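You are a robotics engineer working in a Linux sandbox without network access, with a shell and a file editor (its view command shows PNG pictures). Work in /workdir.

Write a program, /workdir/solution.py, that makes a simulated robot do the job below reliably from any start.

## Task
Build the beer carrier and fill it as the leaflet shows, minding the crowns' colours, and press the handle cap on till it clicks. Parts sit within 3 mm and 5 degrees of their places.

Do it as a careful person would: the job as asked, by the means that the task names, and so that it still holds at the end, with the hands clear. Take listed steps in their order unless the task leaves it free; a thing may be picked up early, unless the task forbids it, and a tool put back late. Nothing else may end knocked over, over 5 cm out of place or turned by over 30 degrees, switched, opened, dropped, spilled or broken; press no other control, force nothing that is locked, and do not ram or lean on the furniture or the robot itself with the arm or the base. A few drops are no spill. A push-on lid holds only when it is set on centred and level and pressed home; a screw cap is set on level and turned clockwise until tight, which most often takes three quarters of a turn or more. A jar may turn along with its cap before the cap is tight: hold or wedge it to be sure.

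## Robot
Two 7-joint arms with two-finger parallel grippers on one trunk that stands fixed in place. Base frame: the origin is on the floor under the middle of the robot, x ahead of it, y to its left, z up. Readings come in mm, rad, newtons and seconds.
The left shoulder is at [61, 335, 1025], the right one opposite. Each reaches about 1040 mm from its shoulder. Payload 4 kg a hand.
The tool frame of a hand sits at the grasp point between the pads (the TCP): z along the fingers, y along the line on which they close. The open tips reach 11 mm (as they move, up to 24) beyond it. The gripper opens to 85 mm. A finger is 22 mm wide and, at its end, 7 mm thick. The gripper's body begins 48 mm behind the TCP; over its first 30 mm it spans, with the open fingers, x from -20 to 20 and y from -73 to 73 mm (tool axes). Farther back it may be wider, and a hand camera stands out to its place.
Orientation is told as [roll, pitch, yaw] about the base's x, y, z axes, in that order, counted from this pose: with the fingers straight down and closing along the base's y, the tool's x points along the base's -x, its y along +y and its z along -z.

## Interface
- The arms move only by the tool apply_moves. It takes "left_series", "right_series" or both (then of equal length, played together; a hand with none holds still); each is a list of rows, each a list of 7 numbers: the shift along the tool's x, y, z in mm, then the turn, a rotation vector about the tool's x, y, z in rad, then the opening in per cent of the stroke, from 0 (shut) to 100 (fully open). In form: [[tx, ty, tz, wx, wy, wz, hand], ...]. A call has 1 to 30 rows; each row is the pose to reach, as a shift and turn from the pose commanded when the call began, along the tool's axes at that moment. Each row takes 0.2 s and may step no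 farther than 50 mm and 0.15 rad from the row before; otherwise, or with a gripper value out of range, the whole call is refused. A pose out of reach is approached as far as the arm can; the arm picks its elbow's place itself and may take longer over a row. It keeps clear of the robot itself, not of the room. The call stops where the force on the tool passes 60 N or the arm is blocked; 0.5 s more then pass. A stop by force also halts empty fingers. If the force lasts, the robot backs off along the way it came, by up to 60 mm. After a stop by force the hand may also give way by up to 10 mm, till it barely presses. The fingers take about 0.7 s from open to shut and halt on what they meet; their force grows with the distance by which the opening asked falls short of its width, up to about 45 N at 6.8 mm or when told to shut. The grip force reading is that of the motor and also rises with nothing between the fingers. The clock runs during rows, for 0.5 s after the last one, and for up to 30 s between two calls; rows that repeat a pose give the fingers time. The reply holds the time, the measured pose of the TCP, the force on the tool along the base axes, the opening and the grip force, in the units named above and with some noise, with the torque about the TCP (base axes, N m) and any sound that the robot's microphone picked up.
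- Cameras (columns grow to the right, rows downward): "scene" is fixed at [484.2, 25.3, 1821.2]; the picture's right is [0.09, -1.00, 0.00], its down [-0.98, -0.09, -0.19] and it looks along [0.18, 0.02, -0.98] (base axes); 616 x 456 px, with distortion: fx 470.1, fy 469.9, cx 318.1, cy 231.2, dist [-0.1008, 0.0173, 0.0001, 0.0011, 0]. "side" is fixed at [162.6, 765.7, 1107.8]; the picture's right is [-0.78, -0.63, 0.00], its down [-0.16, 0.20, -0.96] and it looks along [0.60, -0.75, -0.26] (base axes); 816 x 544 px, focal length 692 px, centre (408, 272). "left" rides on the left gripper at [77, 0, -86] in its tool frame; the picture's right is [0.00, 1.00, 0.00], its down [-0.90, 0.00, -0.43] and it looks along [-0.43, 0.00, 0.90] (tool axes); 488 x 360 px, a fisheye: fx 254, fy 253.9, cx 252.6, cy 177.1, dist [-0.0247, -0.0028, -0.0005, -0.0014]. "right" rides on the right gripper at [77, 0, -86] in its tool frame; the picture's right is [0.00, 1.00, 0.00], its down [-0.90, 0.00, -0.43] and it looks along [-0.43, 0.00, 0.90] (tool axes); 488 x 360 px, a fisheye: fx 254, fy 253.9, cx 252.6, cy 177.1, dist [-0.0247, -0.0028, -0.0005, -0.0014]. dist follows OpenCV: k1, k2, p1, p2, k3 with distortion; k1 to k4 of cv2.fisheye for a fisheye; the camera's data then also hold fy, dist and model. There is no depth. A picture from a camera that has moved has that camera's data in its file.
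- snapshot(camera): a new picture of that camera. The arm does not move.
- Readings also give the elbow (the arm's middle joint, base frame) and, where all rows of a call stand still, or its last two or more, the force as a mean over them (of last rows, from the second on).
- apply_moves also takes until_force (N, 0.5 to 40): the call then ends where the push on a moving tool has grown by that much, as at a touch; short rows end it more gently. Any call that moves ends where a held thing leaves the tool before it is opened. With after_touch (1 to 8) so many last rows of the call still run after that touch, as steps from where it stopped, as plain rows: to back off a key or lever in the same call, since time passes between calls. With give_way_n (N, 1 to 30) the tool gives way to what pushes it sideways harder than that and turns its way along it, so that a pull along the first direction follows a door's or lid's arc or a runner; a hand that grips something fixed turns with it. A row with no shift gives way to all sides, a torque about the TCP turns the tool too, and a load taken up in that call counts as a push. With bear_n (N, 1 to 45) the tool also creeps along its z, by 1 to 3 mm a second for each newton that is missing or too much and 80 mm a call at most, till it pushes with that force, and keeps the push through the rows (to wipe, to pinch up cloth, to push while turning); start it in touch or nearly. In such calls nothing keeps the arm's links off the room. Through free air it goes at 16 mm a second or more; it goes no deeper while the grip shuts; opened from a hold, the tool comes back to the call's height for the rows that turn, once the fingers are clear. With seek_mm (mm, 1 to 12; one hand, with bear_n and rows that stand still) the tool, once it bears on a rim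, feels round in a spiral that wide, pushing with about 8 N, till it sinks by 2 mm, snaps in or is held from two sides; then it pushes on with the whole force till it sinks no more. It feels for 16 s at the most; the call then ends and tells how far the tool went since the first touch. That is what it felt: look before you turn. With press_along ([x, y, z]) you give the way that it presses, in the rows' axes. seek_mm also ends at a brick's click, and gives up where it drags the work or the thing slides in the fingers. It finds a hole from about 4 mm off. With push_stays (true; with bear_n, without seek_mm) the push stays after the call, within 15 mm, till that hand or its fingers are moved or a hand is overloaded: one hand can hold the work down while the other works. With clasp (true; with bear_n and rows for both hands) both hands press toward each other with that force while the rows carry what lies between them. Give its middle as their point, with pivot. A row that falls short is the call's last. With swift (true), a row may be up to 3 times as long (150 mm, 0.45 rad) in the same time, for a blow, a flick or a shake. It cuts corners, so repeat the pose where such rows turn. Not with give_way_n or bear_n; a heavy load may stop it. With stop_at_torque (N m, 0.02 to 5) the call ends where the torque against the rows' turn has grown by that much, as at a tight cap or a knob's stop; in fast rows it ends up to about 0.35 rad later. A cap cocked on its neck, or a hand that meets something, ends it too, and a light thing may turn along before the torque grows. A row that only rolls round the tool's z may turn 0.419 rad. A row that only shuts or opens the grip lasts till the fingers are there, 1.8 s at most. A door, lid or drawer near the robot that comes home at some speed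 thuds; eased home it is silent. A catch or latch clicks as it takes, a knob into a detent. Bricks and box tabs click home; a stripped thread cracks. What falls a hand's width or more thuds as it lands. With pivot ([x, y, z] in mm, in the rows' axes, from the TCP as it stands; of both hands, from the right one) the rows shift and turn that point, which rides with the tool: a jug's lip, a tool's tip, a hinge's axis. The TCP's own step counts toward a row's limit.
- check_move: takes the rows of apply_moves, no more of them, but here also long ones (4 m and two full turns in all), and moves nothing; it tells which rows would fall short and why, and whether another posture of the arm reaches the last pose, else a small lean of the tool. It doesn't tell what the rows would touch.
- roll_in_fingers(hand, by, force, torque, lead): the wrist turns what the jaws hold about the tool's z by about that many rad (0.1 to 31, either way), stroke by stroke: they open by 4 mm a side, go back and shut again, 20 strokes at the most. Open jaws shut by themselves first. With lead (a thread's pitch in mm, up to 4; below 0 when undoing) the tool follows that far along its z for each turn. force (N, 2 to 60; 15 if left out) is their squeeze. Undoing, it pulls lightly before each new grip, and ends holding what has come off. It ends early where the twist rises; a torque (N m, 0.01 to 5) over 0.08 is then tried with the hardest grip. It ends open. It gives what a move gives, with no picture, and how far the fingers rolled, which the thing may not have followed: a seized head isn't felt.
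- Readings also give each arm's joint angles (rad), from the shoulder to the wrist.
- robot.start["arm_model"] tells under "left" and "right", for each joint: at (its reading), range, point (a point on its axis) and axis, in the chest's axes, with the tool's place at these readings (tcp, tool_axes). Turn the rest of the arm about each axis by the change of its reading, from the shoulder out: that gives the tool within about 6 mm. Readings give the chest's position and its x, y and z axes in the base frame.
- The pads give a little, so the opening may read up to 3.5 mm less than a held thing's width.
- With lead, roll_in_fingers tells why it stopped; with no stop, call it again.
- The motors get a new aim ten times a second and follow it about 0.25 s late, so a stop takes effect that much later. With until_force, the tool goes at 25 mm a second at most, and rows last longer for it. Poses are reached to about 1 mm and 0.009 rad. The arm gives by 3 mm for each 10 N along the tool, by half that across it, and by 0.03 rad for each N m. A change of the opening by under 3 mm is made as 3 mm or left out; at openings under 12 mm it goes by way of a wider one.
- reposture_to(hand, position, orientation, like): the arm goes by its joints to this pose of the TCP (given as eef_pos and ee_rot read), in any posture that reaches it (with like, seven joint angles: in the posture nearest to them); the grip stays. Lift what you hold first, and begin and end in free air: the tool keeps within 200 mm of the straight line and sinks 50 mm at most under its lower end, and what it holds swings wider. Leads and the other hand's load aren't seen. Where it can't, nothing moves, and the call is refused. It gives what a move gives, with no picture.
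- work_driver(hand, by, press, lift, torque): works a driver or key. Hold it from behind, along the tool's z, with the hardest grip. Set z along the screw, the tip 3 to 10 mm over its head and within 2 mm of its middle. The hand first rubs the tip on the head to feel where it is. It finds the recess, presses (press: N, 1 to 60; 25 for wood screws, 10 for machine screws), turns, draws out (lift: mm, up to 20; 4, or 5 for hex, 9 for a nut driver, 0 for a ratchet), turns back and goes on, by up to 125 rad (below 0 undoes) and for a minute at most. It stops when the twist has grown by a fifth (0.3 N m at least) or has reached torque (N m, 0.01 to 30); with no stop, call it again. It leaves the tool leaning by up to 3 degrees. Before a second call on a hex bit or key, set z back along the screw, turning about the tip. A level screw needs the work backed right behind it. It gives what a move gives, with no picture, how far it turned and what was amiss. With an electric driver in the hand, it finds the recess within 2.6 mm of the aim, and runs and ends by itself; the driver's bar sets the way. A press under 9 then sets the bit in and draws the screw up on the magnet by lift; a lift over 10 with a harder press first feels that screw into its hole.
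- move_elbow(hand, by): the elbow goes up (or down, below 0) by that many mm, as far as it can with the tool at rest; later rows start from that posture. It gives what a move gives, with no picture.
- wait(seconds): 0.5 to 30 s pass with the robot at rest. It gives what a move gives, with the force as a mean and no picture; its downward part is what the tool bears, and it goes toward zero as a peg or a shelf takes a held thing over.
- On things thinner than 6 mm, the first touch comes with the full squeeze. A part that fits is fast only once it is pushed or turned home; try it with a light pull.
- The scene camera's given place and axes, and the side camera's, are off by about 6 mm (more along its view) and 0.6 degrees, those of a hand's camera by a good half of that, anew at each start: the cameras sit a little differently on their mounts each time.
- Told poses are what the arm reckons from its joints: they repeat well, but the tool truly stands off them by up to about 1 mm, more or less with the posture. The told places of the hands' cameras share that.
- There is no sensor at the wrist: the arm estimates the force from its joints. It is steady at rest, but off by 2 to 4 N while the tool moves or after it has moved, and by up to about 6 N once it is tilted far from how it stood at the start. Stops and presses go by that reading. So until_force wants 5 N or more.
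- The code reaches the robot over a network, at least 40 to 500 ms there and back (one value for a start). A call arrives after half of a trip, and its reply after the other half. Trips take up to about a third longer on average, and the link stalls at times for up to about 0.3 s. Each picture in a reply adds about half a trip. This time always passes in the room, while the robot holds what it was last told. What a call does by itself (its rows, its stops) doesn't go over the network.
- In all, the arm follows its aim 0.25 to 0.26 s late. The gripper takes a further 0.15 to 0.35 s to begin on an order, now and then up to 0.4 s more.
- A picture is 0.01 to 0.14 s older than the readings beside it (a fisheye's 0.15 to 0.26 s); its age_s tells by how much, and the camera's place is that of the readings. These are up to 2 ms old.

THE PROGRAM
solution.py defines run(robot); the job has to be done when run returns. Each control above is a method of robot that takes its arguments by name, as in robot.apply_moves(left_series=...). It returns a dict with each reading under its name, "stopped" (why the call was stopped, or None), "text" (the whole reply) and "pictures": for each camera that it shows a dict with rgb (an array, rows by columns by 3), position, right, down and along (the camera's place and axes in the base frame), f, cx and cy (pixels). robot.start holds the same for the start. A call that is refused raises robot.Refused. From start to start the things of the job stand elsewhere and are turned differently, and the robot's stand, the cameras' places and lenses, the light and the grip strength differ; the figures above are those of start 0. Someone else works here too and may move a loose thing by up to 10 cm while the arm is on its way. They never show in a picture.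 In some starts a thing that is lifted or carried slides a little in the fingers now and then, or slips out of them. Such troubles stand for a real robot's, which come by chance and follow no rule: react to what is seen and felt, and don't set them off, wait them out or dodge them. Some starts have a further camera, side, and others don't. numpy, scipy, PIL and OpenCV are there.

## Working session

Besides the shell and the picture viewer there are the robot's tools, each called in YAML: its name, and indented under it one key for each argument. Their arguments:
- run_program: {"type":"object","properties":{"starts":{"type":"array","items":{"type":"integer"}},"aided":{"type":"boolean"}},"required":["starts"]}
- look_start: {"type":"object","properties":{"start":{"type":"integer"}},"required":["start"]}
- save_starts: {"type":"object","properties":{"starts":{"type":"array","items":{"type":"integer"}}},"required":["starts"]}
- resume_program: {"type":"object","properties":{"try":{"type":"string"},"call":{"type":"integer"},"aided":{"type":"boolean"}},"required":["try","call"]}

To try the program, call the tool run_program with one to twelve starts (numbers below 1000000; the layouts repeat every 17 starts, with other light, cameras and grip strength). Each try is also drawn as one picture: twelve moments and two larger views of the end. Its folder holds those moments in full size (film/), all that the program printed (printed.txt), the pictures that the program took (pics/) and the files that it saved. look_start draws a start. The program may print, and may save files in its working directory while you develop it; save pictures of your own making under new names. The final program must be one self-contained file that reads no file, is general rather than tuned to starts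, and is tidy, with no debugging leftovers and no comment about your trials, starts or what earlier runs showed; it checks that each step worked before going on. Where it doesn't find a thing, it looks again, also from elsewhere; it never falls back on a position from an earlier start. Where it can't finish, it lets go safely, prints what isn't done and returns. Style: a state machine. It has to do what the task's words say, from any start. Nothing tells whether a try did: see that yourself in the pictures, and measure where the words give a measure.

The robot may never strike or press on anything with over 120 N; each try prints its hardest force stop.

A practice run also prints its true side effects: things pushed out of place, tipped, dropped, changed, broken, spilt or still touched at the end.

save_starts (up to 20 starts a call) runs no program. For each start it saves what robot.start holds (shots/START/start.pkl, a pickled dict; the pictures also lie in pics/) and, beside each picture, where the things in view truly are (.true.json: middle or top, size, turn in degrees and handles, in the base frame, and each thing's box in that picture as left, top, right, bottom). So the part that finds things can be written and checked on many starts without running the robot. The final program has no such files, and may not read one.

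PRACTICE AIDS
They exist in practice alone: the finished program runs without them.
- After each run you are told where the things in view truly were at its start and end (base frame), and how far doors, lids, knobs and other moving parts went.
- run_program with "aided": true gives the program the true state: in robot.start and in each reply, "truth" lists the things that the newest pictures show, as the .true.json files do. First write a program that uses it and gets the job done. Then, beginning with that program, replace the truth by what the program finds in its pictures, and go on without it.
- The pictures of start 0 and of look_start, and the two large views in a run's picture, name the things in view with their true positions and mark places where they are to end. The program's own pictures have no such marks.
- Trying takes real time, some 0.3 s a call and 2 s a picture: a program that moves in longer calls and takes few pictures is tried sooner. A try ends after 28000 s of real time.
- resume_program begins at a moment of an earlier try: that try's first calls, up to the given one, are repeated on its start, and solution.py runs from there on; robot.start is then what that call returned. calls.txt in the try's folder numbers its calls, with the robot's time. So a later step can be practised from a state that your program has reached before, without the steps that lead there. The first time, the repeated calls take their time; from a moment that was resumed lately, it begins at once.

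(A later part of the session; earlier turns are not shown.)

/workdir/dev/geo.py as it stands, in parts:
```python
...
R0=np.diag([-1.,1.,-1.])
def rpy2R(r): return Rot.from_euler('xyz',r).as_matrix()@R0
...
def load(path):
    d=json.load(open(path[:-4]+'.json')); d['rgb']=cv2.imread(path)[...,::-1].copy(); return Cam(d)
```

```bash
cd /workdir; ls runs/002_start0 runs/002_start0/pics | head -100 | tr '\n' ' '; cut -c1-190 runs/002_start0/printed.txt | grep -v snap | head -90; head -5 runs/002_start0/calls.txt
```

```text
runs/002_start0: calls.txt film film.png pics printed.txt solution.py  runs/002_start0/pics: 000_left.json 000_left.png 000_right.json 000_right.png 000_scene.json 000_scene.png 000_side.json 000_side.png 002_left.json 002_left.png 004_left.json 004_left.png 007_left.json 007_left.png 009_left.json 009_left.png 012_left.json 012_left.png 014_left.json 014_left.png 016_left.json 016_left.png 019_left.json 019_left.png 021_left.json 021_left.png 023_left.json 023_left.png 026_left.json 026_left.png 028_left.json 028_left.png 030_left.json 030_left.png 033_left.json 033_left.png 035_left.json 035_left.png 038_left.json 038_left.png 040_left.json 040_left.png 043_right.json 043_right.png 045_right.json 045_right.png 047_right.json 047_right.png 050_right.json 050_right.png 052_right.json 052_right.png 055_right.json 055_right.png 057_right.json 057_right.png /workdir/runs/002_start0 ['.link', 'solution.py', 'printed.txt', 'pics'] True
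left 6 t 2.0 err [-0.5  0.4  0.1] [-0.002  0.002 -0.002] None [] [-1.1, 0.6, 0.3] [0.129, 0.918, -0.415, 0.391, 0.339, 1.861, 2.852] 1.4
taken
left 6 t 3.7 err [-194.5   32.    45.5] [0.     0.3343 0.    ] None [] [-0.2, 0.0, -1.8] [0.202, 1.086, -0.358, 0.052, 0.372, 1.908, 2.927] 1.19
time_s: 3.7
left_eef_pos: [731.6, 192.0, 1050.1]
left_ee_rot: [0.0, -0.102, 0.0]
left_wrist_force: [-0.2, 0.0, -1.8]
left_moment: [0.07, 0.05, 0.13]
left_finger_gap: 85.1
left_finger_force: 0.0
left_joint angles: [0.202, 1.086, -0.358, 0.052, 0.372, 1.908, 2.927]
left_elbow: [425.1, 261.0, 1223.1]
left hand out of reach, approached as far as the arm can: row 2 (row 2: joint 4 at its end (1 is at the shoulder); short by 29.0 mm and 0.052 rad)
right_eef_pos: [425.5, -173.8, 1082.4]
right_ee_rot: [0.0, 0.0, 0.0]
right_wrist_force: [-0.1, 1.4, -0.3]
right_moment: [0.01, 0.02, 0.01]
right_finger_gap: 85.1
right_finger_force: 0.1
right_joint angles: [-0.185, 0.293, -0.794, 1.487, 0.209, 1.449, 2.529]
right_elbow: [174.2, -359.0, 1429.1]
left joints allow a turn about the tool's z of: [0.0, -5.934]
chest position: [-0.2, 0.1, 1024.8]
chest axes: [[1.0, 0.0, 0.0], [0.0, 1.0, 0.0], [0.0, 0.0, 1.0]]
left 6 t 5.2 err [-189.6  166.8   43.6] [-3.000e-04  3.193e-01  2.000e-03] None [] [-1.1, 1.5, 0.0] [0.215, 1.101, -0.353, 0.023, 0.375, 1.906, 2.927] 0.98
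time_s: 5.2
left_eef_pos: [736.5, 186.8, 1048.2]
left_ee_rot: [0.0, -0.117, 0.002]
left_wrist_force: [-1.1, 1.5, 0.0]
left_moment: [-0.12, -0.11, 0.08]
left_finger_gap: 85.1
left_finger_force: 0.1
left_joint angles: [0.215, 1.101, -0.353, 0.023, 0.375, 1.906, 2.927]
left_elbow: [427.1, 256.1, 1217.0]
left hand out of reach, approached as far as the arm can: row 1 (row 1: joint 4 at its end (1 is at the shoulder); short by 37.0 mm and 0.035 rad)
right_eef_pos: [425.5, -173.7, 1082.4]
right_ee_rot: [0.0, 0.0, 0.0]
right_wrist_force: [-0.1, 1.3, -0.3]
right_moment: [0.01, 0.02, 0.01]
right_finger_gap: 85.1
right_finger_force: 0.1
right_joint angles: [-0.185, 0.293, -0.794, 1.487, 0.209, 1.449, 2.529]
right_elbow: [174.2, -359.0, 1429.1]
left joints allow a turn about the tool's z of: [0.0, -5.934]
chest position: [-0.2, 0.1, 1024.8]
chest axes: [[1.0, 0.0, 0.0], [0.0, 1.0, 0.0], [0.0, 0.0, 1.0]]
left 7 t 9.7 err [-120.2  112.9   90.8] [ 0.0007  0.2676 -0.005 ] None [] [-1.3, 0.5, -0.9] [0.291, 1.173, -0.017, 0.021, 0.089, 1.7, 2.873] 3.29
time_s: 9.7
left_eef_pos: [789.5, 132.9, 1004.8]
left_ee_rot: [0.0, -0.256, -0.005]
left_wrist_force: [-1.3, 0.5, -0.9]
left_moment: [0.05, -0.28, 0.04]
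left_finger_gap: 85.1
left_finger_force: 0.1
left_joint angles: [0.291, 1.173, -0.017, 0.021, 0.089, 1.7, 2.873]
left_elbow: [432.8, 224.1, 1187.9]
left hand out of reach, approached as far as the arm can: row 3 (row 3: joint 4 at its end (1 is at the shoulder); short by 31.0 mm and 0.035 rad)
right_eef_pos: [425.5, -173.7, 1082.4]
right_ee_rot: [0.0, 0.0, 0.0]
right_wrist_force: [0.6, 2.4, -0.1]
right_moment: [-0.12, 0.1, 0.04]
right_finger_gap: 85.1
right_finger_force: 0.0
right_joint angles: [-0.185, 0.293, -0.794, 1.487, 0.209, 1.449, 2.529]
right_elbow: [174.2, -359.0, 1429.1]
left joints allow a turn about the tool's z of: [0.175, -5.934]
chest position: [-0.2, 0.1, 1024.8]
chest axes: [[1.0, 0.0, 0.0], [0.0, 1.0, 0.0], [0.0, 0.0, 1.0]]
left 7 t 11.9 err [-133.3  235.5   -1.3] [-0.0092  0.1673 -0.0055] None [] [-1.5, 1.3, -0.6] [0.298, 1.173, -0.019, 0.03, 0.087, 1.679, 2.862] 1.43
time_s: 11.9
left_eef_pos: [792.8, 125.5, 1003.3]
left_ee_rot: [-0.01, -0.269, -0.002]
left_wrist_force: [-1.5, 1.3, -0.6]
left_moment: [-0.07, -0.13, -0.09]
left_finger_gap: 85.1
left_finger_force: 0.1
left_joint angles: [0.298, 1.173, -0.019, 0.03, 0.087, 1.679, 2.862]
left_elbow: [432.1, 221.1, 1188.0]
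left hand out of reach, approached as far as the arm can: row 1 (row 1: joint 4 at its end (1 is at the shoulder); short by 31.0 mm and 0.017 rad)
right_eef_pos: [425.4, -173.8, 1082.4]
right_ee_rot: [0.0, 0.0, 0.0]
right_wrist_force: [0.6, 2.3, -0.1]
right_moment: [-0.11, 0.09, 0.04]
right_finger_gap: 85.1
right_finger_force: 0.1
right_joint angles: [-0.185, 0.293, -0.794, 1.487, 0.209, 1.449, 2.529]
right_elbow: [174.2, -359.0, 1429.1]
left joints allow a turn about the tool's z of: [0.175, -5.934]
chest position: [-0.2, 0.1, 1024.8]
1 2.0 s apply_moves
2 2.1 s snapshot
3 3.7 s apply_moves
4 3.9 s snapshot
5 5.2 s apply_moves
```

```bash
cd /workdir; cat > dev/mont.py <<'EOF'
import cv2,sys,numpy as np,os
def mont(files,out,cols=3,scale=1.3,rot=True):
    ims=[]
    for f in files:
        im=cv2.imread(f)
        if rot and ('left' in f or 'right' in f): im=im[::-1,::-1]
        im=cv2.resize(im,(int(488*scale),int(360*scale)),interpolation=cv2.INTER_CUBIC)
        cv2.putText(im,os.path.basename(f),(5,18),0,.6,(0,255,255),2); ims.append(im)
    while len(ims)%cols: ims.append(np.zeros_like(ims[0]))
    cv2.imwrite(out,np.vstack([np.hstack(ims[i:i+cols]) for i in range(0,len(ims),cols)]))
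if __name__=='__main__':
    mont(sys.argv[4:],sys.argv[1],int(sys.argv[2]),float(sys.argv[3]))
EOF
P=runs/002_start0/pics; python3 dev/mont.py v/a.png 3 1.25 $P/0{09,12,16,19,21,26,30,35,38}_left.png; python3 dev/mont.py v/b.png 3 1.25 $P/0{43,45,47,50,52,55}_right.png
```

```text
(no output)
```

View /workdir/v/a.png

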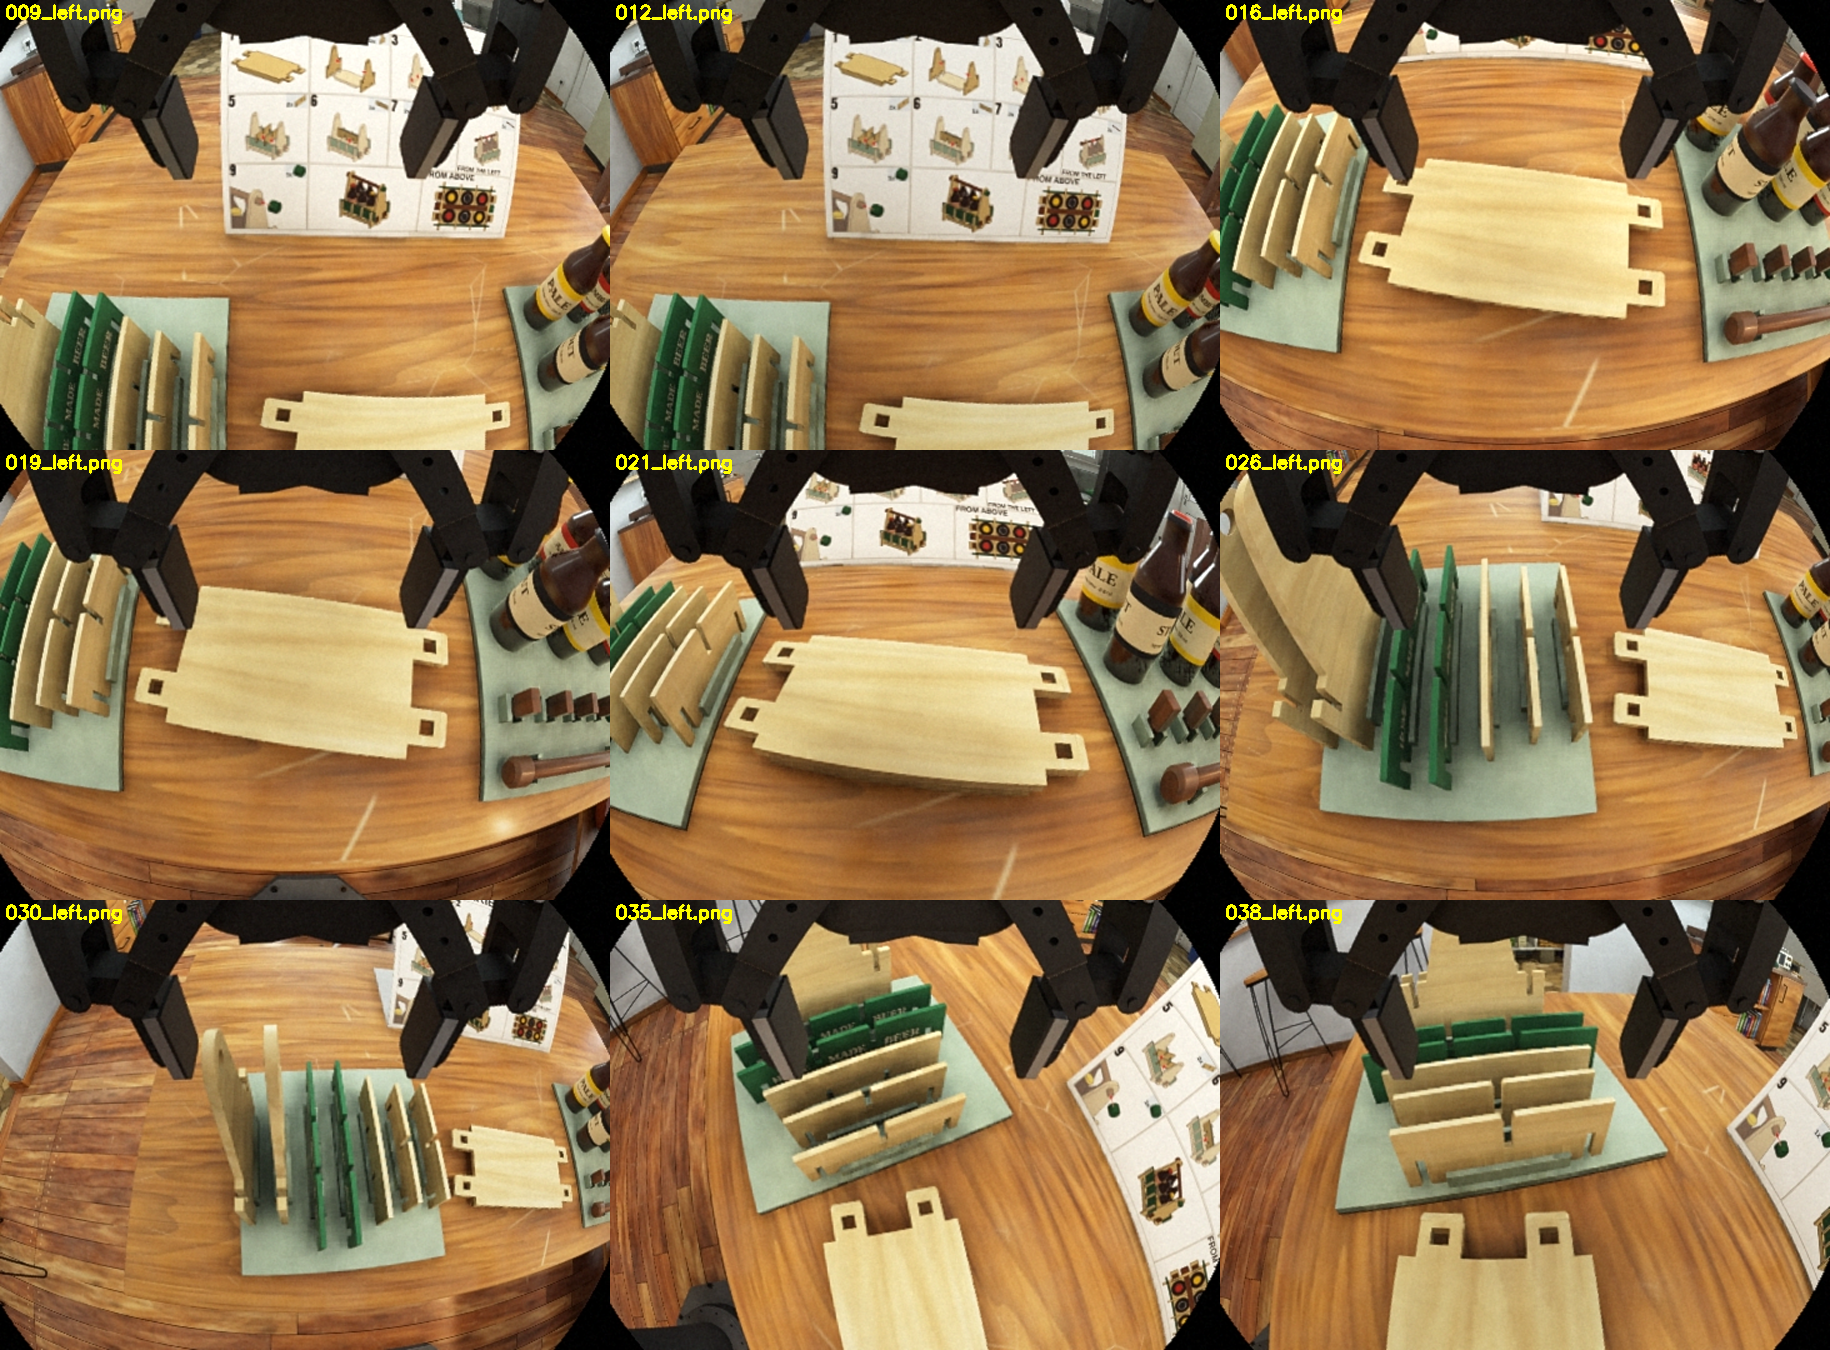

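View /workdir/v/b.png

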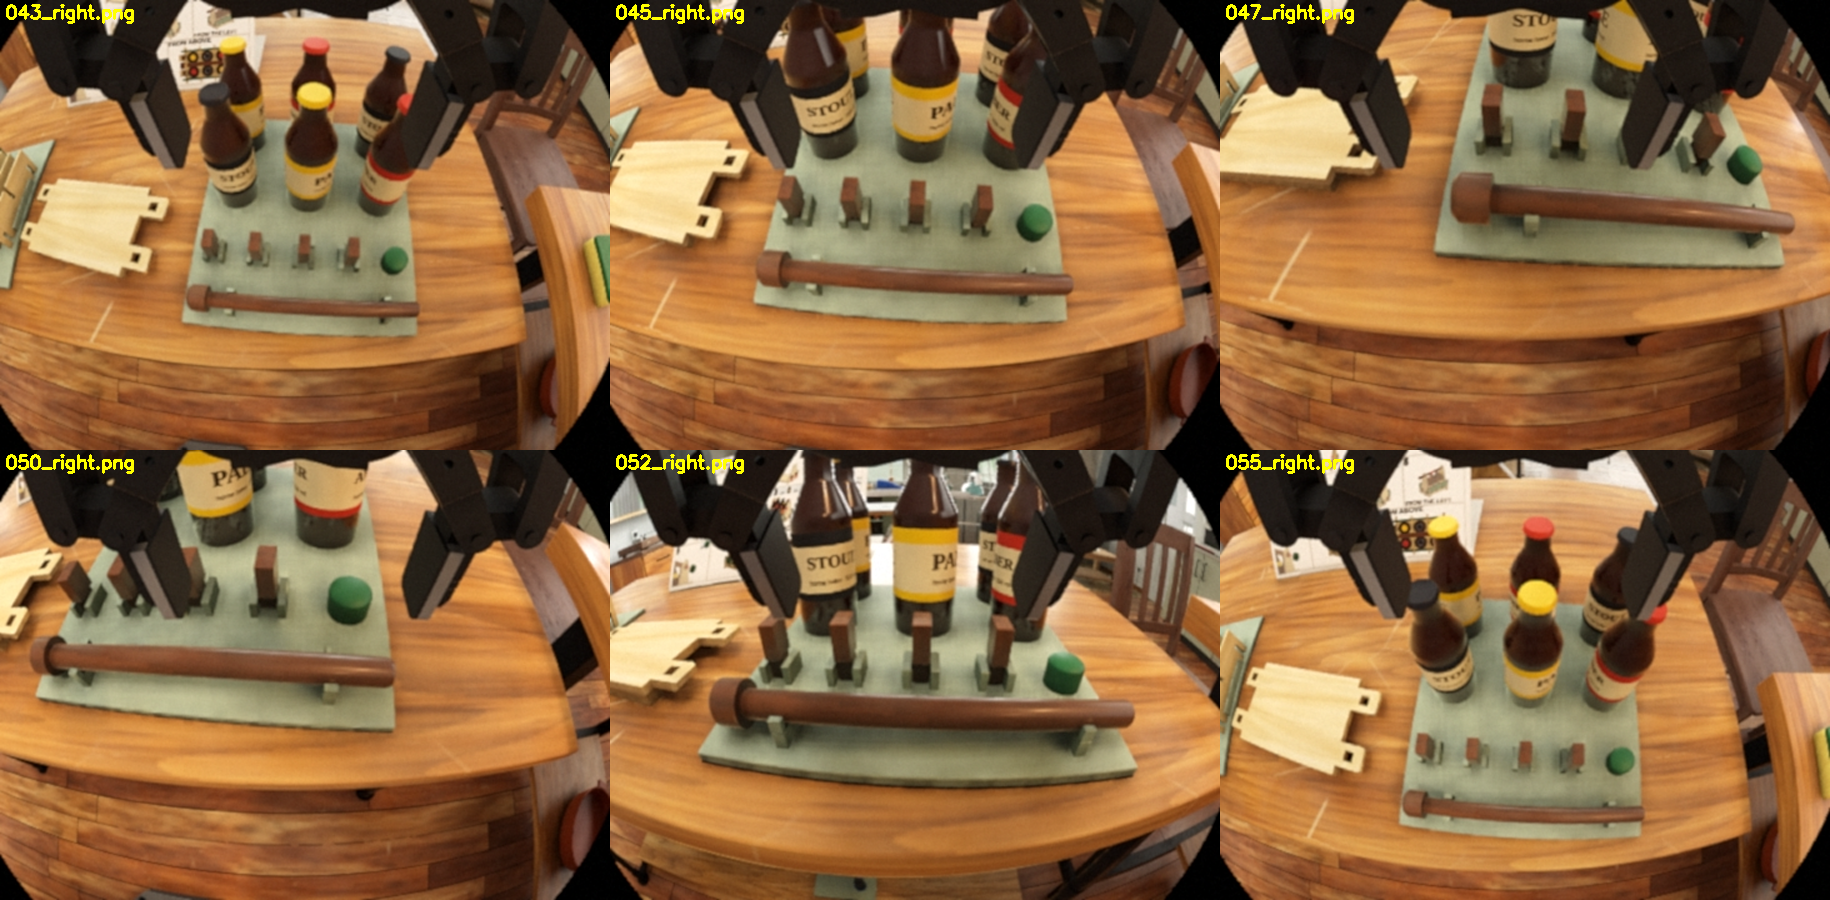

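```bash
cd /workdir/dev && cat > kin.py <<'EOF'
import numpy as np, pickle
from geo import *
class Kin:
    def __init__(s,start,n):
        m=start['arm_model'][n]; c=np.array(start['chest position'])
        s.q0=np.array(m['at']); s.P=np.array(m['point'])+c; s.A=np.array(m['axis']); s.A/=np.linalg.norm(s.A,axis=1,keepdims=True)
        s.t=np.array(m['tcp'])+c; s.R=np.array(m['tool_axes']).T; s.rng=np.array(m['range'])
    def fk(s,q):
        R=np.eye(3);t=np.zeros(3);P=[];A=[]
        for i in range(7):
            P.append(R@s.P[i]+t);A.append(R@s.A[i])
            Ri=Rot.from_rotvec(s.A[i]*(q[i]-s.q0[i])).as_matrix()
            t=t+R@(s.P[i]-Ri@s.P[i]);R=R@Ri
        return R@s.t+t,R@s.R,np.array(P),np.array(A)
    def ik(s,p,R,q=None,it=100):
        q=s.q0.copy() if q is None else q.copy()
        for _ in range(it):
            t,Rt,P,A=s.fk(q)
            e=np.r_[(p-t)/300,Rot.from_matrix(R@Rt.T).as_rotvec()]
            if np.linalg.norm(e)<1e-4: break
            J=np.vstack([np.cross(A,t-P).T/300,A.T])
            dq=J.T@np.linalg.solve(J@J.T+1e-3*np.eye(6),e)
            dq*=min(1,.3/np.abs(dq).max())
            q=np.clip(q+dq,s.rng[:,0],s.rng[:,1])
        return q,np.linalg.norm(e[:3])*300,np.linalg.norm(e[3:])
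if __name__=='__main__':
    np.set_printoptions(precision=2,suppress=True,linewidth=150)
    st=pickle.load(open('../shots/0/start.pkl','rb'))
    for n in ('left','right'):
        k=Kin(st,n); t,R,P,A=k.fk(np.zeros(7)); print(t,R,P,A,sep='\n')
    k=Kin(st,'left')
    for z in (770,850,950,1000,1050,1100):
        out=[]
        for y in (460,335,150,30,-100,-200):
            x=400
            q=None
            while x<1100:
                q,e,er=k.ik(np.array([x,y,z]),R0,q)
                if e>.5: break
                x+=10
            out.append(x-10)
        print(z,out)
    for s in range(17):
        st=pickle.load(open(f'../shots/{s}/start.pkl','rb')); print(np.array(st['left_joint angles']),np.array(st['right_joint angles']),st['left_ee_rot'],st['right_ee_rot'])
EOF
python3 kin.py
```

```text
[  59.88  328.76 2069.39]
[[-1. -0.  0.]
 [ 0. -1.  0.]
 [ 0.  0.  1.]]
[[  59.8   330.1   896.4 ]
 [  59.81  335.43 1024.8 ]
 [  59.81  341.83 1235.2 ]
 [  59.78  335.43 1445.54]
 [  59.72  329.13 1653.93]
 [  59.73  328.88 1759.89]
 [  59.78  328.73 1927.39]]
[[ 0.  0. -1.]
 [-0.  1.  0.]
 [-0.  0.  1.]
 [-0.  1. -0.]
 [-0.  0.  1.]
 [-0.  1. -0.]
 [ 0.  0.  1.]]
[  59.69 -328.55 2069.47]
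[[-1. -0.  0.]
 [ 0. -1. -0.]
 [ 0. -0.  1.]]
[[  59.8  -329.9   896.4 ]
 [  59.79 -335.29 1024.8 ]
 [  59.76 -341.65 1235.15]
 [  59.76 -335.32 1445.61]
 [  59.85 -328.93 1654.07]
 [  59.78 -328.75 1759.97]
 [  59.75 -328.59 1927.47]]
[[ 0.  0.  1.]
 [-0.  1.  0.]
 [-0. -0. -1.]
 [-0.  1.  0.]
 [ 0.  0. -1.]
 [ 0.  1.  0.]
 [-0.  0. -1.]]
770 [780, 790, 770, 720, 650, 560]
850 [770, 780, 750, 710, 640, 550]
950 [740, 750, 730, 680, 600, 510]
1000 [720, 730, 710, 660, 580, 480]
1050 [700, 710, 680, 640, 550, 440]
1100 [640, 680, 650, 600, 510, 390]
[ 0.11  0.33 -0.53  1.4   0.16  1.45  2.51] [-0.18  0.29 -0.79  1.49  0.21  1.45  2.53] [0.0, 0.0, -0.002] [0.0, 0.0, 0.0]
[ 0.16  0.35 -0.5   1.35  0.17  1.48  2.48] [-0.14  0.31 -0.78  1.44  0.22  1.49  2.51] [0.0, 0.0, 0.0] [-0.002, 0.0, 0.0]
[-0.15  0.46 -0.64  1.48  0.28  1.3   2.63] [-0.66  0.65 -1.41  1.55  0.64  1.49  2.37] [0.0, 0.0, 0.0] [0.0, 0.0, 0.0]
[-0.23  0.34 -0.9   1.5   0.27  1.43  2.46] [-0.71  0.54 -1.38  1.46  0.53  1.57  2.51] [0.0, -0.002, 0.0] [0.002, -0.002, 0.0]
[-0.17  0.52 -0.74  1.47  0.35  1.29  2.54] [-0.21  0.3  -0.82  1.52  0.22  1.41  2.52] [0.0, -0.002, 0.0] [0.0, -0.002, 0.0]
[-0.08  0.32 -0.71  1.52  0.21  1.38  2.5 ] [-0.6   0.59 -1.37  1.41  0.58  1.59  2.42] [0.0, 0.002, -0.002] [0.0, -0.002, -0.002]
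[-0.08  0.57 -0.72  1.4   0.38  1.31  2.48] [-0.22  0.31 -0.85  1.51  0.24  1.42  2.5 ] [0.0, 0.0, 0.0] [0.0, -0.002, 0.0]
[-0.18  0.56 -0.84  1.4   0.42  1.36  2.46] [-0.52  0.58 -1.04  1.4   0.5   1.44  2.62] [0.0, 0.0, 0.0] [0.0, 0.0, 0.0]
[ 0.07  0.4  -0.67  1.43  0.25  1.39  2.4 ] [-0.36  0.52 -1.    1.41  0.44  1.44  2.51] [-0.002, 0.001, 0.002] [0.002, -0.002, -0.002]
[-0.04  0.57 -0.73  1.31  0.38  1.4   2.47] [-0.62  0.59 -1.35  1.48  0.58  1.52  2.43] [-0.002, 0.0, -0.002] [0.0, -0.002, 0.0]
[ 0.08  0.51 -0.48  1.31  0.23  1.38  2.59] [-0.69  0.68 -1.45  1.59  0.67  1.48  2.35] [0.0, 0.0, 0.002] [0.0, -0.002, 0.0]
[-0.21  0.46 -0.7   1.51  0.3   1.28  2.62] [-0.45  0.55 -1.07  1.53  0.49  1.35  2.48] [0.0, 0.0, 0.0] [0.0, -0.002, -0.002]
[-0.44  0.63 -1.22  1.45  0.59  1.47  2.37] [-0.13  0.32 -0.78  1.48  0.22  1.43  2.49] [0.0, 0.0, 0.0] [0.0, 0.0, 0.0]
[-0.1   0.49 -0.66  1.38  0.3   1.38  2.58] [-0.52  0.58 -1.2   1.5   0.54  1.43  2.44] [0.0, 0.0, -0.002] [0.0, 0.0, 0.0]
[ 0.16  0.33 -0.46  1.42  0.14  1.43  2.52] [-0.21  0.29 -0.82  1.47  0.21  1.48  2.54] [0.0, 0.0, 0.0] [0.002, -0.002, 0.0]
[-0.07  0.26 -0.63  1.45  0.15  1.47  2.58] [-0.26  0.5  -0.88  1.35  0.38  1.46  2.54] [-0.002, 0.0, 0.002] [0.002, 0.0, -0.002]
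[-0.06  0.55 -0.72  1.32  0.36  1.4   2.49] [-0.71  0.67 -1.46  1.59  0.67  1.49  2.36] [0.0, 0.0, 0.0] [0.0, -0.002, 0.0]
```

```bash
cd /workdir && cat > dev/ex.py <<'EOF'
import numpy as np, os, pickle, time
from geo import *
CAMP=np.array([77,0,-86.])
def fr(az,tilt,flip=True):
    """tool z leans by tilt towards azimuth az; flip: camera on the upper side"""
    a=np.radians(tilt)
    z=np.array([np.sin(a),0,-np.cos(a)]);x=np.array([np.cos(a),0,np.sin(a)])
    if not flip:x=-x
    return Rot.from_euler('z',az,degrees=True).as_matrix()@np.array([x,np.cross(z,x),z]).T
LOG=[]
class Arm:
    def __init__(s,robot,n):
        s.r=robot;s.n=n;s.last=robot.start;s.sync();s.g=min(100,robot.start[n+'_finger_gap']/.85)
    def sync(s):
        s.p=np.array(s.last[s.n+'_eef_pos']);s.R=rpy2R(s.last[s.n+'_ee_rot'])
    def go(s,p=None,R=None,step=45,hold=0,**kw):
        p=s.p if p is None else np.array(p,float); R=s.R if R is None else R
        d=s.R.T@(p-s.p); w=Rot.from_matrix(s.R.T@R).as_rotvec()
        n=int(max(1,np.ceil(np.linalg.norm(d)/step),np.ceil(np.linalg.norm(w)/.14)))
        rows=[list(d*k/n)+list(w*k/n)+[s.g] for k in range(1,n+1)]
        rows+=[rows[-1]]*hold
        rows=[[float(x) for x in r] for r in rows]
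        r=s.r.apply_moves(**{s.n+'_series':rows},**kw); s.last=r
        s.p=p;s.R=R
        e=np.array(r[s.n+'_eef_pos'])-p
        er=Rot.from_matrix(rpy2R(r[s.n+'_ee_rot'])@R.T).as_rotvec()
        print(s.n,n,'t',r['time_s'],'at',r[s.n+'_eef_pos'],'err',e.round(1),er.round(3),r['stopped'],'F',r[s.n+'_wrist_force'],'gap',r[s.n+'_finger_gap'],r[s.n+'_finger_force'],'q',np.round(r[s.n+'_joint angles'],2))
        for l in r['text'].split('\n'):
            if not l.startswith(('left_','right_','time_s','chest')): print('   |',l)
        if np.linalg.norm(e)>5 or r['stopped']: s.sync()
        return r
    def grip(s,mm):
        s.g=min(100,mm/.85); return s.go(hold=3)
    def spin(s,deg):
        for k in range(2): s.go(R=Rot.from_euler('z',deg/2,degrees=True).as_matrix()@s.R)
    def snap(s,tag=''):
        st=s.r.wait(seconds=.5)
        r=s.r.snapshot(camera=s.n)
        d=dict(r['pictures'][s.n]); d['tag']=tag; d['cam']=s.n; d['state']={k:v for k,v in st.items() if k not in('pictures','text')}
        LOG.append(d); print('  snap',len(LOG)-1,tag,d['position'])
        pickle.dump(LOG,open('log.pkl','wb'))
        return r
    def look(s,campos,R,tag=''):
        s.go(np.array(campos)-R@CAMP,R); return s.snap(tag)
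    def lookat(s,target,dist,R,tag=''):
        ax=R@np.array([-.43,0,.9]); return s.look(np.array(target)-ax*dist,R,tag)
EOF
cat > solution.py <<'EOF'
import sys; sys.path.insert(0,'/workdir/dev')
from ex import *
def run(robot):
    L=Arm(robot,'left');R=Arm(robot,'right')
    print(robot.start['truth'][:2])
    L.go([520,200,1080]); L.spin(180)
    R.go([480,-300,1080]); R.spin(-180)
    L.go([700,150,1050],fr(0,60))
    for y,z in ((150,930),(30,930),(30,860),(150,860),(150,790),(30,790)):
        x=950+(z-740)*.5
        L.lookat([x,y,z],170,fr(-10 if y<100 else 0,80),'leaf')
    L.go([700,150,1050],fr(0,60)); L.go([560,300,1080],fr(0,30))
    R.go([650,-150,1080],fr(0,60))
    R.go([800,-80,1060],fr(10,80))
    for y,z in ((-100,930),(-90,860),(-70,800)):
        x=945+(z-740)*.5
        R.lookat([x,y,z],170,fr(0,80),'leaf')
    R.go([800,-60,1060],fr(10,80)); R.go([600,-100,1050],fr(0,30))
    for y in (-60,40,140):
        R.lookat([665,y,764],170,fr(15,30),'floor')
    R.go([560,-100,1050],fr(0,30)); R.go([500,-250,1080],fr(0,30))
    # panel
    c=np.array([702,417,0.])
    L.grip(34)
    Rp=fr(3,35)
    L.go(c+[-60,-3,1060],Rp); L.snap('panel')
    L.go(c+[-5,0,970],Rp,step=20); L.snap('panel')
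    L.grip(0);L.snap('panel')
    L.go(c+[-5,0,1080],step=15)
    L.go([640,150,1080],fr(0,35))
    L.snap('panel held')
    robot.snapshot(camera='side')
    R.go([550,-200,1000],fr(70,90))
    for t,d in (([645,150,960],260),([645,150,880],150),([600,150,920],130),([690,150,920],130),([645,150,1040],200)):
        R.lookat(t,d,fr(80,95),'panel')
    R.go([550,-200,1000],fr(70,90))
    L.go(c+[-5,0,1080],Rp)
    L.go(c+[-5,0,970],step=10,until_force=10); L.grip(30)
    L.go(c+[-40,0,1080])
EOF
```

```text
(no output)
```

run_program:
  starts: [0]
  aided: true

```text
start 0: the program ran to its end; ended at 123 s after 87 calls; force stops 0; side effects: none; picture: runs/003_start0/film.png
truly, at the start (base frame, mm): carrier floor middle [673.0, 41.0, 752.0], turned -99.0 degrees; end panel middle [700.0, 459.0, 872.0], turned 3.0 degrees; end panel middle [702.0, 417.0, 872.0], turned 3.0 degrees; side rail middle [703.0, 375.0, 779.0], turned 3.0 degrees; side rail middle [705.0, 336.0, 779.0], turned 3.0 degrees; long divider middle [707.0, 297.0, 779.0], turned 3.0 degrees; cross divider middle [709.0, 258.0, 779.0], turned 3.0 degrees; cross divider middle [710.0, 219.0, 779.0], turned 3.0 degrees; locking peg middle [633.0, -166.0, 772.0], turned -94.0 degrees; locking peg middle [630.0, -218.0, 772.0], turned -94.0 degrees; locking peg middle [627.0, -270.0, 772.0], turned -94.0 degrees; locking peg middle [623.0, -322.0, 772.0], turned -94.0 degrees; stout beer bottle middle [720.0, -187.0, 834.0], turned -144.0 degrees; pale beer bottle middle [714.0, -277.0, 834.0], turned -119.0 degrees; amber beer bottle middle [708.0, -366.0, 834.0], turned -94.0 degrees; pale beer bottle middle [808.0, -193.0, 834.0], turned -69.0 degrees
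truly, at the end (base frame, mm): carrier floor middle [598.0, 20.0, 752.0], turned -101.0 degrees; end panel middle [700.0, 458.0, 873.0], turned 3.0 degrees; end panel middle [701.0, 417.0, 872.0], turned 3.0 degrees; side rail middle [704.0, 375.0, 779.0], turned 3.0 degrees; side rail middle [705.0, 336.0, 779.0], turned 3.0 degrees; long divider middle [707.0, 297.0, 779.0], turned 3.0 degrees; cross divider middle [709.0, 258.0, 779.0], turned 3.0 degrees; cross divider middle [711.0, 219.0, 779.0], turned 3.0 degrees; locking peg middle [633.0, -166.0, 772.0], turned -94.0 degrees; locking peg middle [630.0, -218.0, 772.0], turned -94.0 degrees; locking peg middle [627.0, -270.0, 772.0], turned -94.0 degrees; locking peg middle [623.0, -322.0, 772.0], turned -94.0 degrees; stout beer bottle middle [720.0, -187.0, 834.0], turned -144.0 degrees; pale beer bottle middle [714.0, -277.0, 834.0], turned -119.0 degrees; amber beer bottle middle [708.0, -366.0, 834.0], turned -94.0 degrees; pale beer bottle middle [808.0, -193.0, 834.0], turned -69.0 degrees
1 -0.     0.005] None F [-3.4, -3.6, -0.1] gap 85.1 0.1 q [-0.22  1.12 -0.45  1.61 -1.58  1.22  2.73]
   | right joints allow a turn about the tool's z of: [5.76, -0.349]
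  snap 16 panel [ 603.4  -89.4 1050.9]
right 4 t 101.0 at [637.2, 103.0, 863.9] err [ 0.5 -0.   0.6] [ 0.003 -0.001  0.001] None F [-2.5, -1.6, 0.3] gap 85.1 0.0 q [-0.02  1.41 -0.46  1.36 -1.67  1.15  2.84]
   | right joints allow a turn about the tool's z of: [5.76, -0.175]
  snap 17 panel [621.4  11.9 932.2]
right 2 t 103.4 at [594.6, 121.5, 897.0] err [-0.4  0.1  0.7] [-0.002 -0.    -0.002] None F [-2.4, -1.8, -0.7] gap 85.1 0.1 q [-0.01  1.32 -0.51  1.56 -1.76  1.1   2.98]
   | right joints allow a turn about the tool's z of: [5.934, -0.175]
  snap 18 panel [579.4  30.2 965.2]
right 2 t 106.0 at [684.3, 122.1, 897.2] err [-0.7  0.7  0.9] [-0.001 -0.     0.003] None F [-3.4, 0.2, 0.6] gap 85.1 0.1 q [ 0.03  1.39 -0.46  1.18 -1.63  1.11  2.65]
   | right joints allow a turn about the tool's z of: [5.585, -0.349]
  snap 19 panel [669.1  30.2 965.8]
right 4 t 109.0 at [628.6, 56.8, 1041.8] err [-0.  -0.2  1. ] [-0.002 -0.    -0.001] None F [-3.5, -1.8, -0.1] gap 85.1 0.0 q [-0.14  1.02 -0.52  1.57 -1.65  1.11  2.64]
   | right joints allow a turn about the tool's z of: [5.585, -0.349]
  snap 20 panel [ 613.7  -33.8 1109.7]
right 7 t 112.4 at [549.4, -199.7, 1000.5] err [-0.6  0.3  0.5] [ 0.     0.002 -0.004] None F [-3.2, -1.2, 1.3] gap 85.1 0.1 q [-0.63  0.9  -0.34  1.96 -1.43  1.34  2.81]
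   | right joints allow a turn about the tool's z of: [5.76, -0.175]
left 7 t 114.4 at [697.6, 416.2, 1079.5] err [ 0.6 -0.8 -0.5] [-0.002  0.002 -0.005] None F [-0.1, 0.1, -2.2] gap 9.0 45.2 q [-0.09  0.4   0.12  1.43 -0.2   0.72  0.25]
   | left joints allow a turn about the tool's z of: [3.665, -3.84]
left 11 t 119.5 at [697.3, 416.3, 974.0] err [ 0.3 -0.7  4. ] [ 0.    -0.001 -0.004] None F [-2.5, -1.0, 4.2] gap 9.0 44.2 q [-0.11  0.5   0.09  1.64 -0.28  0.41  0.35]
   | left joints allow a turn about the tool's z of: [3.84, -4.014]
left 1 t 121.9 at [697.3, 416.4, 974.4] err [ 0.3 -0.6  4.4] [ 0.002 -0.001 -0.003] None F [0.2, -0.8, 0.7] gap 30.4 0.0 q [-0.11  0.49  0.09  1.64 -0.28  0.42  0.35]
   | left joints allow a turn about the tool's z of: [3.84, -4.014]
left 3 t 123.2 at [661.6, 416.4, 1078.7] err [-0.4 -0.6 -1.3] [ 0.    -0.    -0.003] None F [0.4, -0.9, -0.8] gap 30.4 0.1 q [-0.08  0.31  0.14  1.56 -0.21  0.68  0.28]
   | left joints allow a turn about the tool's z of: [3.665, -4.014]
```

```bash
cd /workdir; grep -v 'allow a turn' runs/003_start0/printed.txt | cut -c1-170 | head -80; cat > dev/lm.py <<'EOF'
import pickle,sys,cv2,numpy as np
def lm(log,idx,out,cols=3,scale=1.25):
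    ims=[]
    for i in idx:
        im=cv2.resize(log[i]['rgb'][...,::-1],(int(488*scale),int(360*scale)),interpolation=cv2.INTER_CUBIC)
        cv2.putText(im,f"{i} {log[i].get('tag','')}",(5,18),0,.6,(0,255,255),2); ims.append(im)
    while len(ims)%cols: ims.append(np.zeros_like(ims[0]))
    cv2.imwrite(out,np.vstack([np.hstack(ims[i:i+cols]) for i in range(0,len(ims),cols)]))
if __name__=='__main__':
    log=pickle.load(open(sys.argv[1],'rb')); lm(log,[int(x) for x in sys.argv[5:]],sys.argv[2],int(sys.argv[3]),float(sys.argv[4]))
EOF
python3 dev/lm.py runs/003_start0/log.pkl v/a.png 3 1.25 0 1 2 3 4 5 6 7 8;  python3 dev/lm.py runs/003_start0/log.pkl v/b.png 4 1 9 10 11 12 13 14 15 16 17 18 19 20
```

```text
[{'name': 'carrier floor', 'centre': [673.0, 41.0, 752.0], 'size': [264.0, 126.0, 24.0], 'yaw': -99.0, 'tilt': 0, 'foot_top_z': [740.0, 764.0]}, {'name': 'end panel', 'ce
left 3 t 1.2 at [520.1, 200.5, 1079.3] err [ 0.1  0.5 -0.7] [-0.002  0.004  0.   ] None F [-1.4, -0.5, -0.8] gap 85.1 0.0 q [-0.02  0.45 -0.48  1.23  0.2   1.52  2.71]
left 12 t 4.2 at [520.5, 200.2, 1079.9] err [ 0.5  0.2 -0.1] [0. 0. 0.] None F [0.3, 0.6, -0.9] gap 85.1 0.0 q [ 0.17  0.41 -0.17  1.24  0.07  1.5   1.24]
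left 12 t 7.3 at [520.0, 199.5, 1080.2] err [ 0.  -0.5  0.2] [ 0.     0.002 -0.002] None F [-0.7, 0.6, -1.5] gap 85.1 0.2 q [ 0.35  0.4   0.13  1.24 -0.05  1.5  -0.23]
right 4 t 9.5 at [480.0, -299.4, 1080.3] err [0.  0.6 0.3] [0. 0. 0.] None F [-0.5, 2.4, -0.6] gap 85.1 0.1 q [-0.44  0.34 -0.73  1.42  0.23  1.46  2.85]
right 12 t 13.3 at [480.1, -300.1, 1079.9] err [ 0.1 -0.1 -0.1] [-0.002 -0.002  0.003] None F [-0.3, 1.5, 1.0] gap 85.1 0.1 q [-0.23  0.29 -0.41  1.43  0.12  1.44  1.39]
right 12 t 16.3 at [480.0, -299.4, 1080.0] err [0.  0.6 0. ] [ 0.002 -0.002  0.002] None F [1.2, 0.7, 0.0] gap 85.1 0.1 q [-0.04  0.27 -0.14  1.44  0.04  1.44 -0.1 ]
left 8 t 19.0 at [699.7, 150.3, 1049.6] err [-0.3  0.3 -0.4] [-0.002  0.     0.001] None F [-0.6, -1.9, 0.3] gap 85.1 0.1 q [ 1.11  0.57  0.98  1.87  0.61 -0.1  -1.12]
left 7 t 21.0 at [978.8, 150.2, 938.6] err [0.5 0.2 0.8] [-0.004  0.002 -0.   ] None F [1.4, 0.0, 1.0] gap 85.1 0.1 q [ 0.7   1.42  1.16  1.06  0.04 -0.29 -1.21]
  snap 0 leaf [ 906.4  150.8 1029.2]
left 3 t 23.6 at [979.7, 41.7, 937.6] err [ 0.3  0.1 -0.2] [-0.    -0.001  0.005] None F [-0.3, 0.3, 1.6] gap 85.1 0.1 q [ 0.71  1.41  1.08  0.92  0.09 -0.29 -1.16]
  snap 1 leaf [ 908.3   53.9 1029.5]
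left 2 t 26.2 at [944.2, 41.3, 868.2] err [-0.2 -0.3  0.4] [-0.003 -0.001  0.002] None F [0.3, -1.0, 0.0] gap 85.1 0.0 q [ 0.82  1.56  1.2   1.08 -0.1  -0.41 -1.18]
  snap 2 leaf [873.3  54.  959.6]
left 3 t 29.7 at [943.4, 149.6, 867.3] err [ 0.1 -0.4 -0.5] [-0.003  0.    -0.   ] None F [0.7, 0.0, 2.3] gap 85.1 0.0 q [ 0.79  1.56  1.23  1.2  -0.16 -0.4  -1.18]
  snap 3 leaf [870.9 150.  958.7]
left 2 t 32.8 at [908.9, 151.0, 797.8] err [0.6 1.  0. ] [-0.003  0.    -0.   ] None F [0.3, -1.2, 0.5] gap 85.1 0.1 q [ 0.86  1.71  1.27  1.28 -0.33 -0.46 -1.18]
  snap 4 leaf [836.6 150.9 889.3]
left 3 t 35.4 at [910.1, 43.0, 797.4] err [ 0.7  1.4 -0.4] [ 0.006 -0.001  0.008] None F [0.2, -0.5, 0.9] gap 85.1 0.1 q [ 0.9   1.71  1.26  1.16 -0.3  -0.46 -1.16]
  snap 5 leaf [838.8  53.7 889.1]
left 8 t 39.0 at [699.4, 150.4, 1050.3] err [-0.6  0.4  0.3] [ 0.001 -0.007 -0.004] None F [0.3, -0.2, -0.2] gap 85.1 0.1 q [ 1.12  0.58  1.    1.88  0.64 -0.12 -1.14]
left 5 t 41.8 at [560.3, 300.6, 1079.2] err [ 0.3  0.6 -0.8] [-0.003 -0.005 -0.   ] None F [-0.7, -1.7, -0.2] gap 85.1 0.1 q [ 0.18  0.11  0.12  1.78  0.03  0.73 -0.09]
right 8 t 45.0 at [650.4, -149.9, 1080.3] err [0.4 0.1 0.3] [0.002 0.005 0.002] None F [-2.2, 0.1, 0.6] gap 85.1 0.1 q [ 0.68  0.29  0.23  1.94  1.71  0.36 -2.03]
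right 4 t 46.8 at [800.3, -78.5, 1061.3] err [0.3 1.5 1.3] [-0.001  0.     0.   ] None F [0.6, -0.3, 0.3] gap 85.1 0.0 q [ 0.21  0.73 -0.33  1.69  2.68  0.77 -2.62]
right 5 t 48.5 at [973.7, -99.6, 938.9] err [0.4 0.4 1.1] [ 0.002 -0.005  0.005] None F [-0.8, 0.5, 2.1] gap 85.1 0.1 q [ 0.29  1.22 -0.17  0.97  2.47  0.6  -2.46]
  snap 6 leaf [ 902.5 -100.6 1028.1]
right 2 t 51.0 at [938.5, -89.8, 868.0] err [0.2 0.2 0.2] [ 0.002 -0.002 -0.004] None F [2.4, 0.8, -1.0] gap 85.1 0.1 q [ 0.31  1.29 -0.19  1.09  2.57  0.78 -2.58]
  snap 7 leaf [867.6 -90.2 957.8]
right 2 t 53.6 at [908.4, -69.5, 808.3] err [0.1 0.5 0.5] [ 0.002 -0.006 -0.004] None F [-0.1, 0.3, 0.0] gap 85.1 0.1 q [ 0.35  1.38 -0.21  1.12  2.6   0.9  -2.64]
  snap 8 leaf [837.8 -69.8 897.9]
right 7 t 57.1 at [800.1, -60.4, 1060.8] err [ 0.1 -0.4  0.8] [ 0.002 -0.001 -0.   ] None F [-0.4, -1.8, -0.7] gap 85.1 0.1 q [ 0.28  0.74 -0.28  1.67  2.64  0.76 -2.63]
right 7 t 60.2 at [599.8, -99.5, 1050.0] err [-0.2  0.5  0. ] [ 0.002 -0.003  0.003] None F [0.4, 1.6, 0.1] gap 85.1 0.0 q [ 0.12  0.44 -0.63  1.52  0.72  0.93 -0.99]
right 6 t 62.0 at [629.2, -69.1, 820.1] err [-0.2  0.4  0. ] [-0.003 -0.002  0.004] None F [-0.3, 0.9, -0.5] gap 85.1 0.1 q [ 0.28  0.77 -0.32  1.74  1.21  0.34 -1.29]
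  snap 9 floor [652.3 -63.5 932.9]
right 3 t 64.6 at [629.3, 31.2, 820.3] err [-0.1  0.7  0.2] [-0.004 -0.002  0.   ] None F [0.8, -0.5, -1.1] gap 85.1 0.1 q [ 0.43  0.87 -0.39  1.53  1.12  0.53 -1.28]
  snap 10 floor [652.4  36.9 933.2]
right 3 t 67.2 at [629.3, 130.6, 819.8] err [-0.1  0.1 -0.3] [-0.004 -0.002  0.001] None F [0.7, 0.8, -1.0] gap 85.1 0.2 q [ 0.58  0.99 -0.43  1.24  1.02  0.7  -1.2 ]
  snap 11 floor [652.2 136.6 932.6]
right 8 t 71.6 at [560.4, -98.8, 1050.0] err [0.4 1.2 0. ] [ 0.002 -0.001  0.001] None F [-0.2, 2.0, 1.5] gap 85.1 0.1 q [ 0.15  0.35 -0.6   1.62  0.68  0.9  -1.02]
right 4 t 73.1 at [500.0, -249.0, 1080.2] err [0.  1.  0.2] [ 0.003 -0.005  0.002] None F [0.2, 2.1, -0.2] gap 85.1 0.0 q [-0.31  0.01 -0.57  1.88  0.2   0.75 -0.38]
left 1 t 76.1 at [560.0, 300.5, 1080.6] err [0.  0.5 0.6] [-0.003  0.002  0.   ] None F [-0.3, -1.0, -0.4] gap 33.6 0.0 q [ 0.18  0.11  0.12  1.77  0.03  0.75 -0.09]
left 4 t 77.5 at [642.1, 414.5, 1059.7] err [ 0.1  0.5 -0.3] [-0.001 -0.002 -0.   ] None F [-1.0, -1.7, 0.9] gap 33.6 0.1 q [-0.09  0.28  0.12  1.66 -0.22  0.6   0.3 ]
  snap 12 panel [ 654.5  415.  1175.2]
left 6 t 80.7 at [697.6, 418.1, 975.4] err [0.6 1.1 5.4] [ 0.006 -0.01   0.002] None F [-4.7, -2.2, 7.4] gap 33.9 0.4 q [-0.12  0.49  0.08  1.65 -0.26  0.4   0.34]
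  snap 13 panel [ 708.8  418.  1090.6]
left 1 t 84.1 at [697.7, 417.3, 973.8] err [ 0.1 -0.8 -1.6] [-0.007  0.003 -0.003] None F [-2.2, -1.2, 5.0] gap 9.0 45.3 q [-0.13  0.49  0.07  1.64 -0.27  0.4   0.34]
  snap 14 panel [ 709.7  418.  1089.3]
left 7 t 87.5 at [697.2, 417.3, 1075.0] err [ 0.2  0.3 -5. ] [-0.006  0.01   0.001] None F [-0.3, -1.2, -2.8] gap 9.0 45.0 q [-0.07  0.4   0.14  1.45 -0.2   0.7   0.25]
left 7 t 89.6 at [639.4, 149.4, 1079.1] err [-0.6 -0.6 -0.9] [ 0.004  0.005 -0.002] None F [-1.0, 1.0, -1.4] gap 9.0 44.6 q [ 0.61  0.34  0.26  1.52  0.2   0.73 -0.49]
  snap 15 panel held [ 652.7  148.9 1194.7]
right 12 t 96.6 at [550.0, -199.8, 1000.5] err [0.  0.2 0.5] [ 0.001 -0.002 -0.   ] None F [-2.4, -1.2, 1.5] gap 85.1 0.1 q [-0.61  0.9  -0.31  1.96 -1.43  1.37  2.81]
right 5 t 98.2 at [618.4, 2.5, 982.1] err [-0.5  0.7  0.3] [-0.001 -0.     0.005] None F [-3.4, -3.6, -0.1] gap 85.1 0.1 q [-0.22  1.12 -0.45  1.61 -1.58  1.22  2.73]
  snap 16 panel [ 603.4  -89.4 1050.9]
right 4 t 101.0 at [637.2, 103.0, 863.9] err [ 0.5 -0.   0.6] [ 0.003 -0.001  0.001] None F [-2.5, -1.6, 0.3] gap 85.1 0.0 q [-0.02  1.41 -0.46  1.36 -1.67  1.15  2.84]
  snap 17 panel [621.4  11.9 932.2]
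right 2 t 103.4 at [594.6, 121.5, 897.0] err [-0.4  0.1  0.7] [-0.002 -0.    -0.002] None F [-2.4, -1.8, -0.7] gap 85.1 0.1 q [-0.01  1.32 -0.51  1.56 -1.76  1.1   2.98]
  snap 18 panel [579.4  30.2 965.2]
right 2 t 106.0 at [684.3, 122.1, 897.2] err [-0.7  0.7  0.9] [-0.001 -0.     0.003] None F [-3.4, 0.2, 0.6] gap 85.1 0.1 q [ 0.03  1.39 -0.46  1.18 -1.63  1.11  2.65]
  snap 19 panel [669.1  30.2 965.8]
right 4 t 109.0 at [628.6, 56.8, 1041.8] err [-0.  -0.2  1. ] [-0.002 -0.    -0.001] None F [-3.5, -1.8, -0.1] gap 85.1 0.0 q [-0.14  1.02 -0.52  1.57 -1.65  1.11  2.64]
  snap 20 panel [ 613.7  -33.8 1109.7]
right 7 t 112.4 at [549.4, -199.7, 1000.5] err [-0.6  0.3  0.5] [ 0.     0.002 -0.004] None F [-3.2, -1.2, 1.3] gap 85.1 0.1 q [-0.63  0.9  -0.34  1.96 -1.43  1.34  2.81]
left 7 t 114.4 at [697.6, 416.2, 1079.5] err [ 0.6 -0.8 -0.5] [-0.002  0.002 -0.005] None F [-0.1, 0.1, -2.2] gap 9.0 45.2 q [-0.09  0.4   0.12  1.43 -0.2   0.72  0.25]
left 11 t 119.5 at [697.3, 416.3, 974.0] err [ 0.3 -0.7  4. ] [ 0.    -0.001 -0.004] None F [-2.5, -1.0, 4.2] gap 9.0 44.2 q [-0.11  0.5   0.09  1.64 -0.28  0.41  0.35]
left 1 t 121.9 at [697.3, 416.4, 974.4] err [ 0.3 -0.6  4.4] [ 0.002 -0.001 -0.003] None F [0.2, -0.8, 0.7] gap 30.4 0.0 q [-0.11  0.49  0.09  1.64 -0.28  0.42  0.35]
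left 3 t 123.2 at [661.6, 416.4, 1078.7] err [-0.4 -0.6 -1.3] [ 0.    -0.    -0.003] None F [0.4, -0.9, -0.8] gap 30.4 0.1 q [-0.08  0.31  0.14  1.56 -0.21  0.68  0.28]
```

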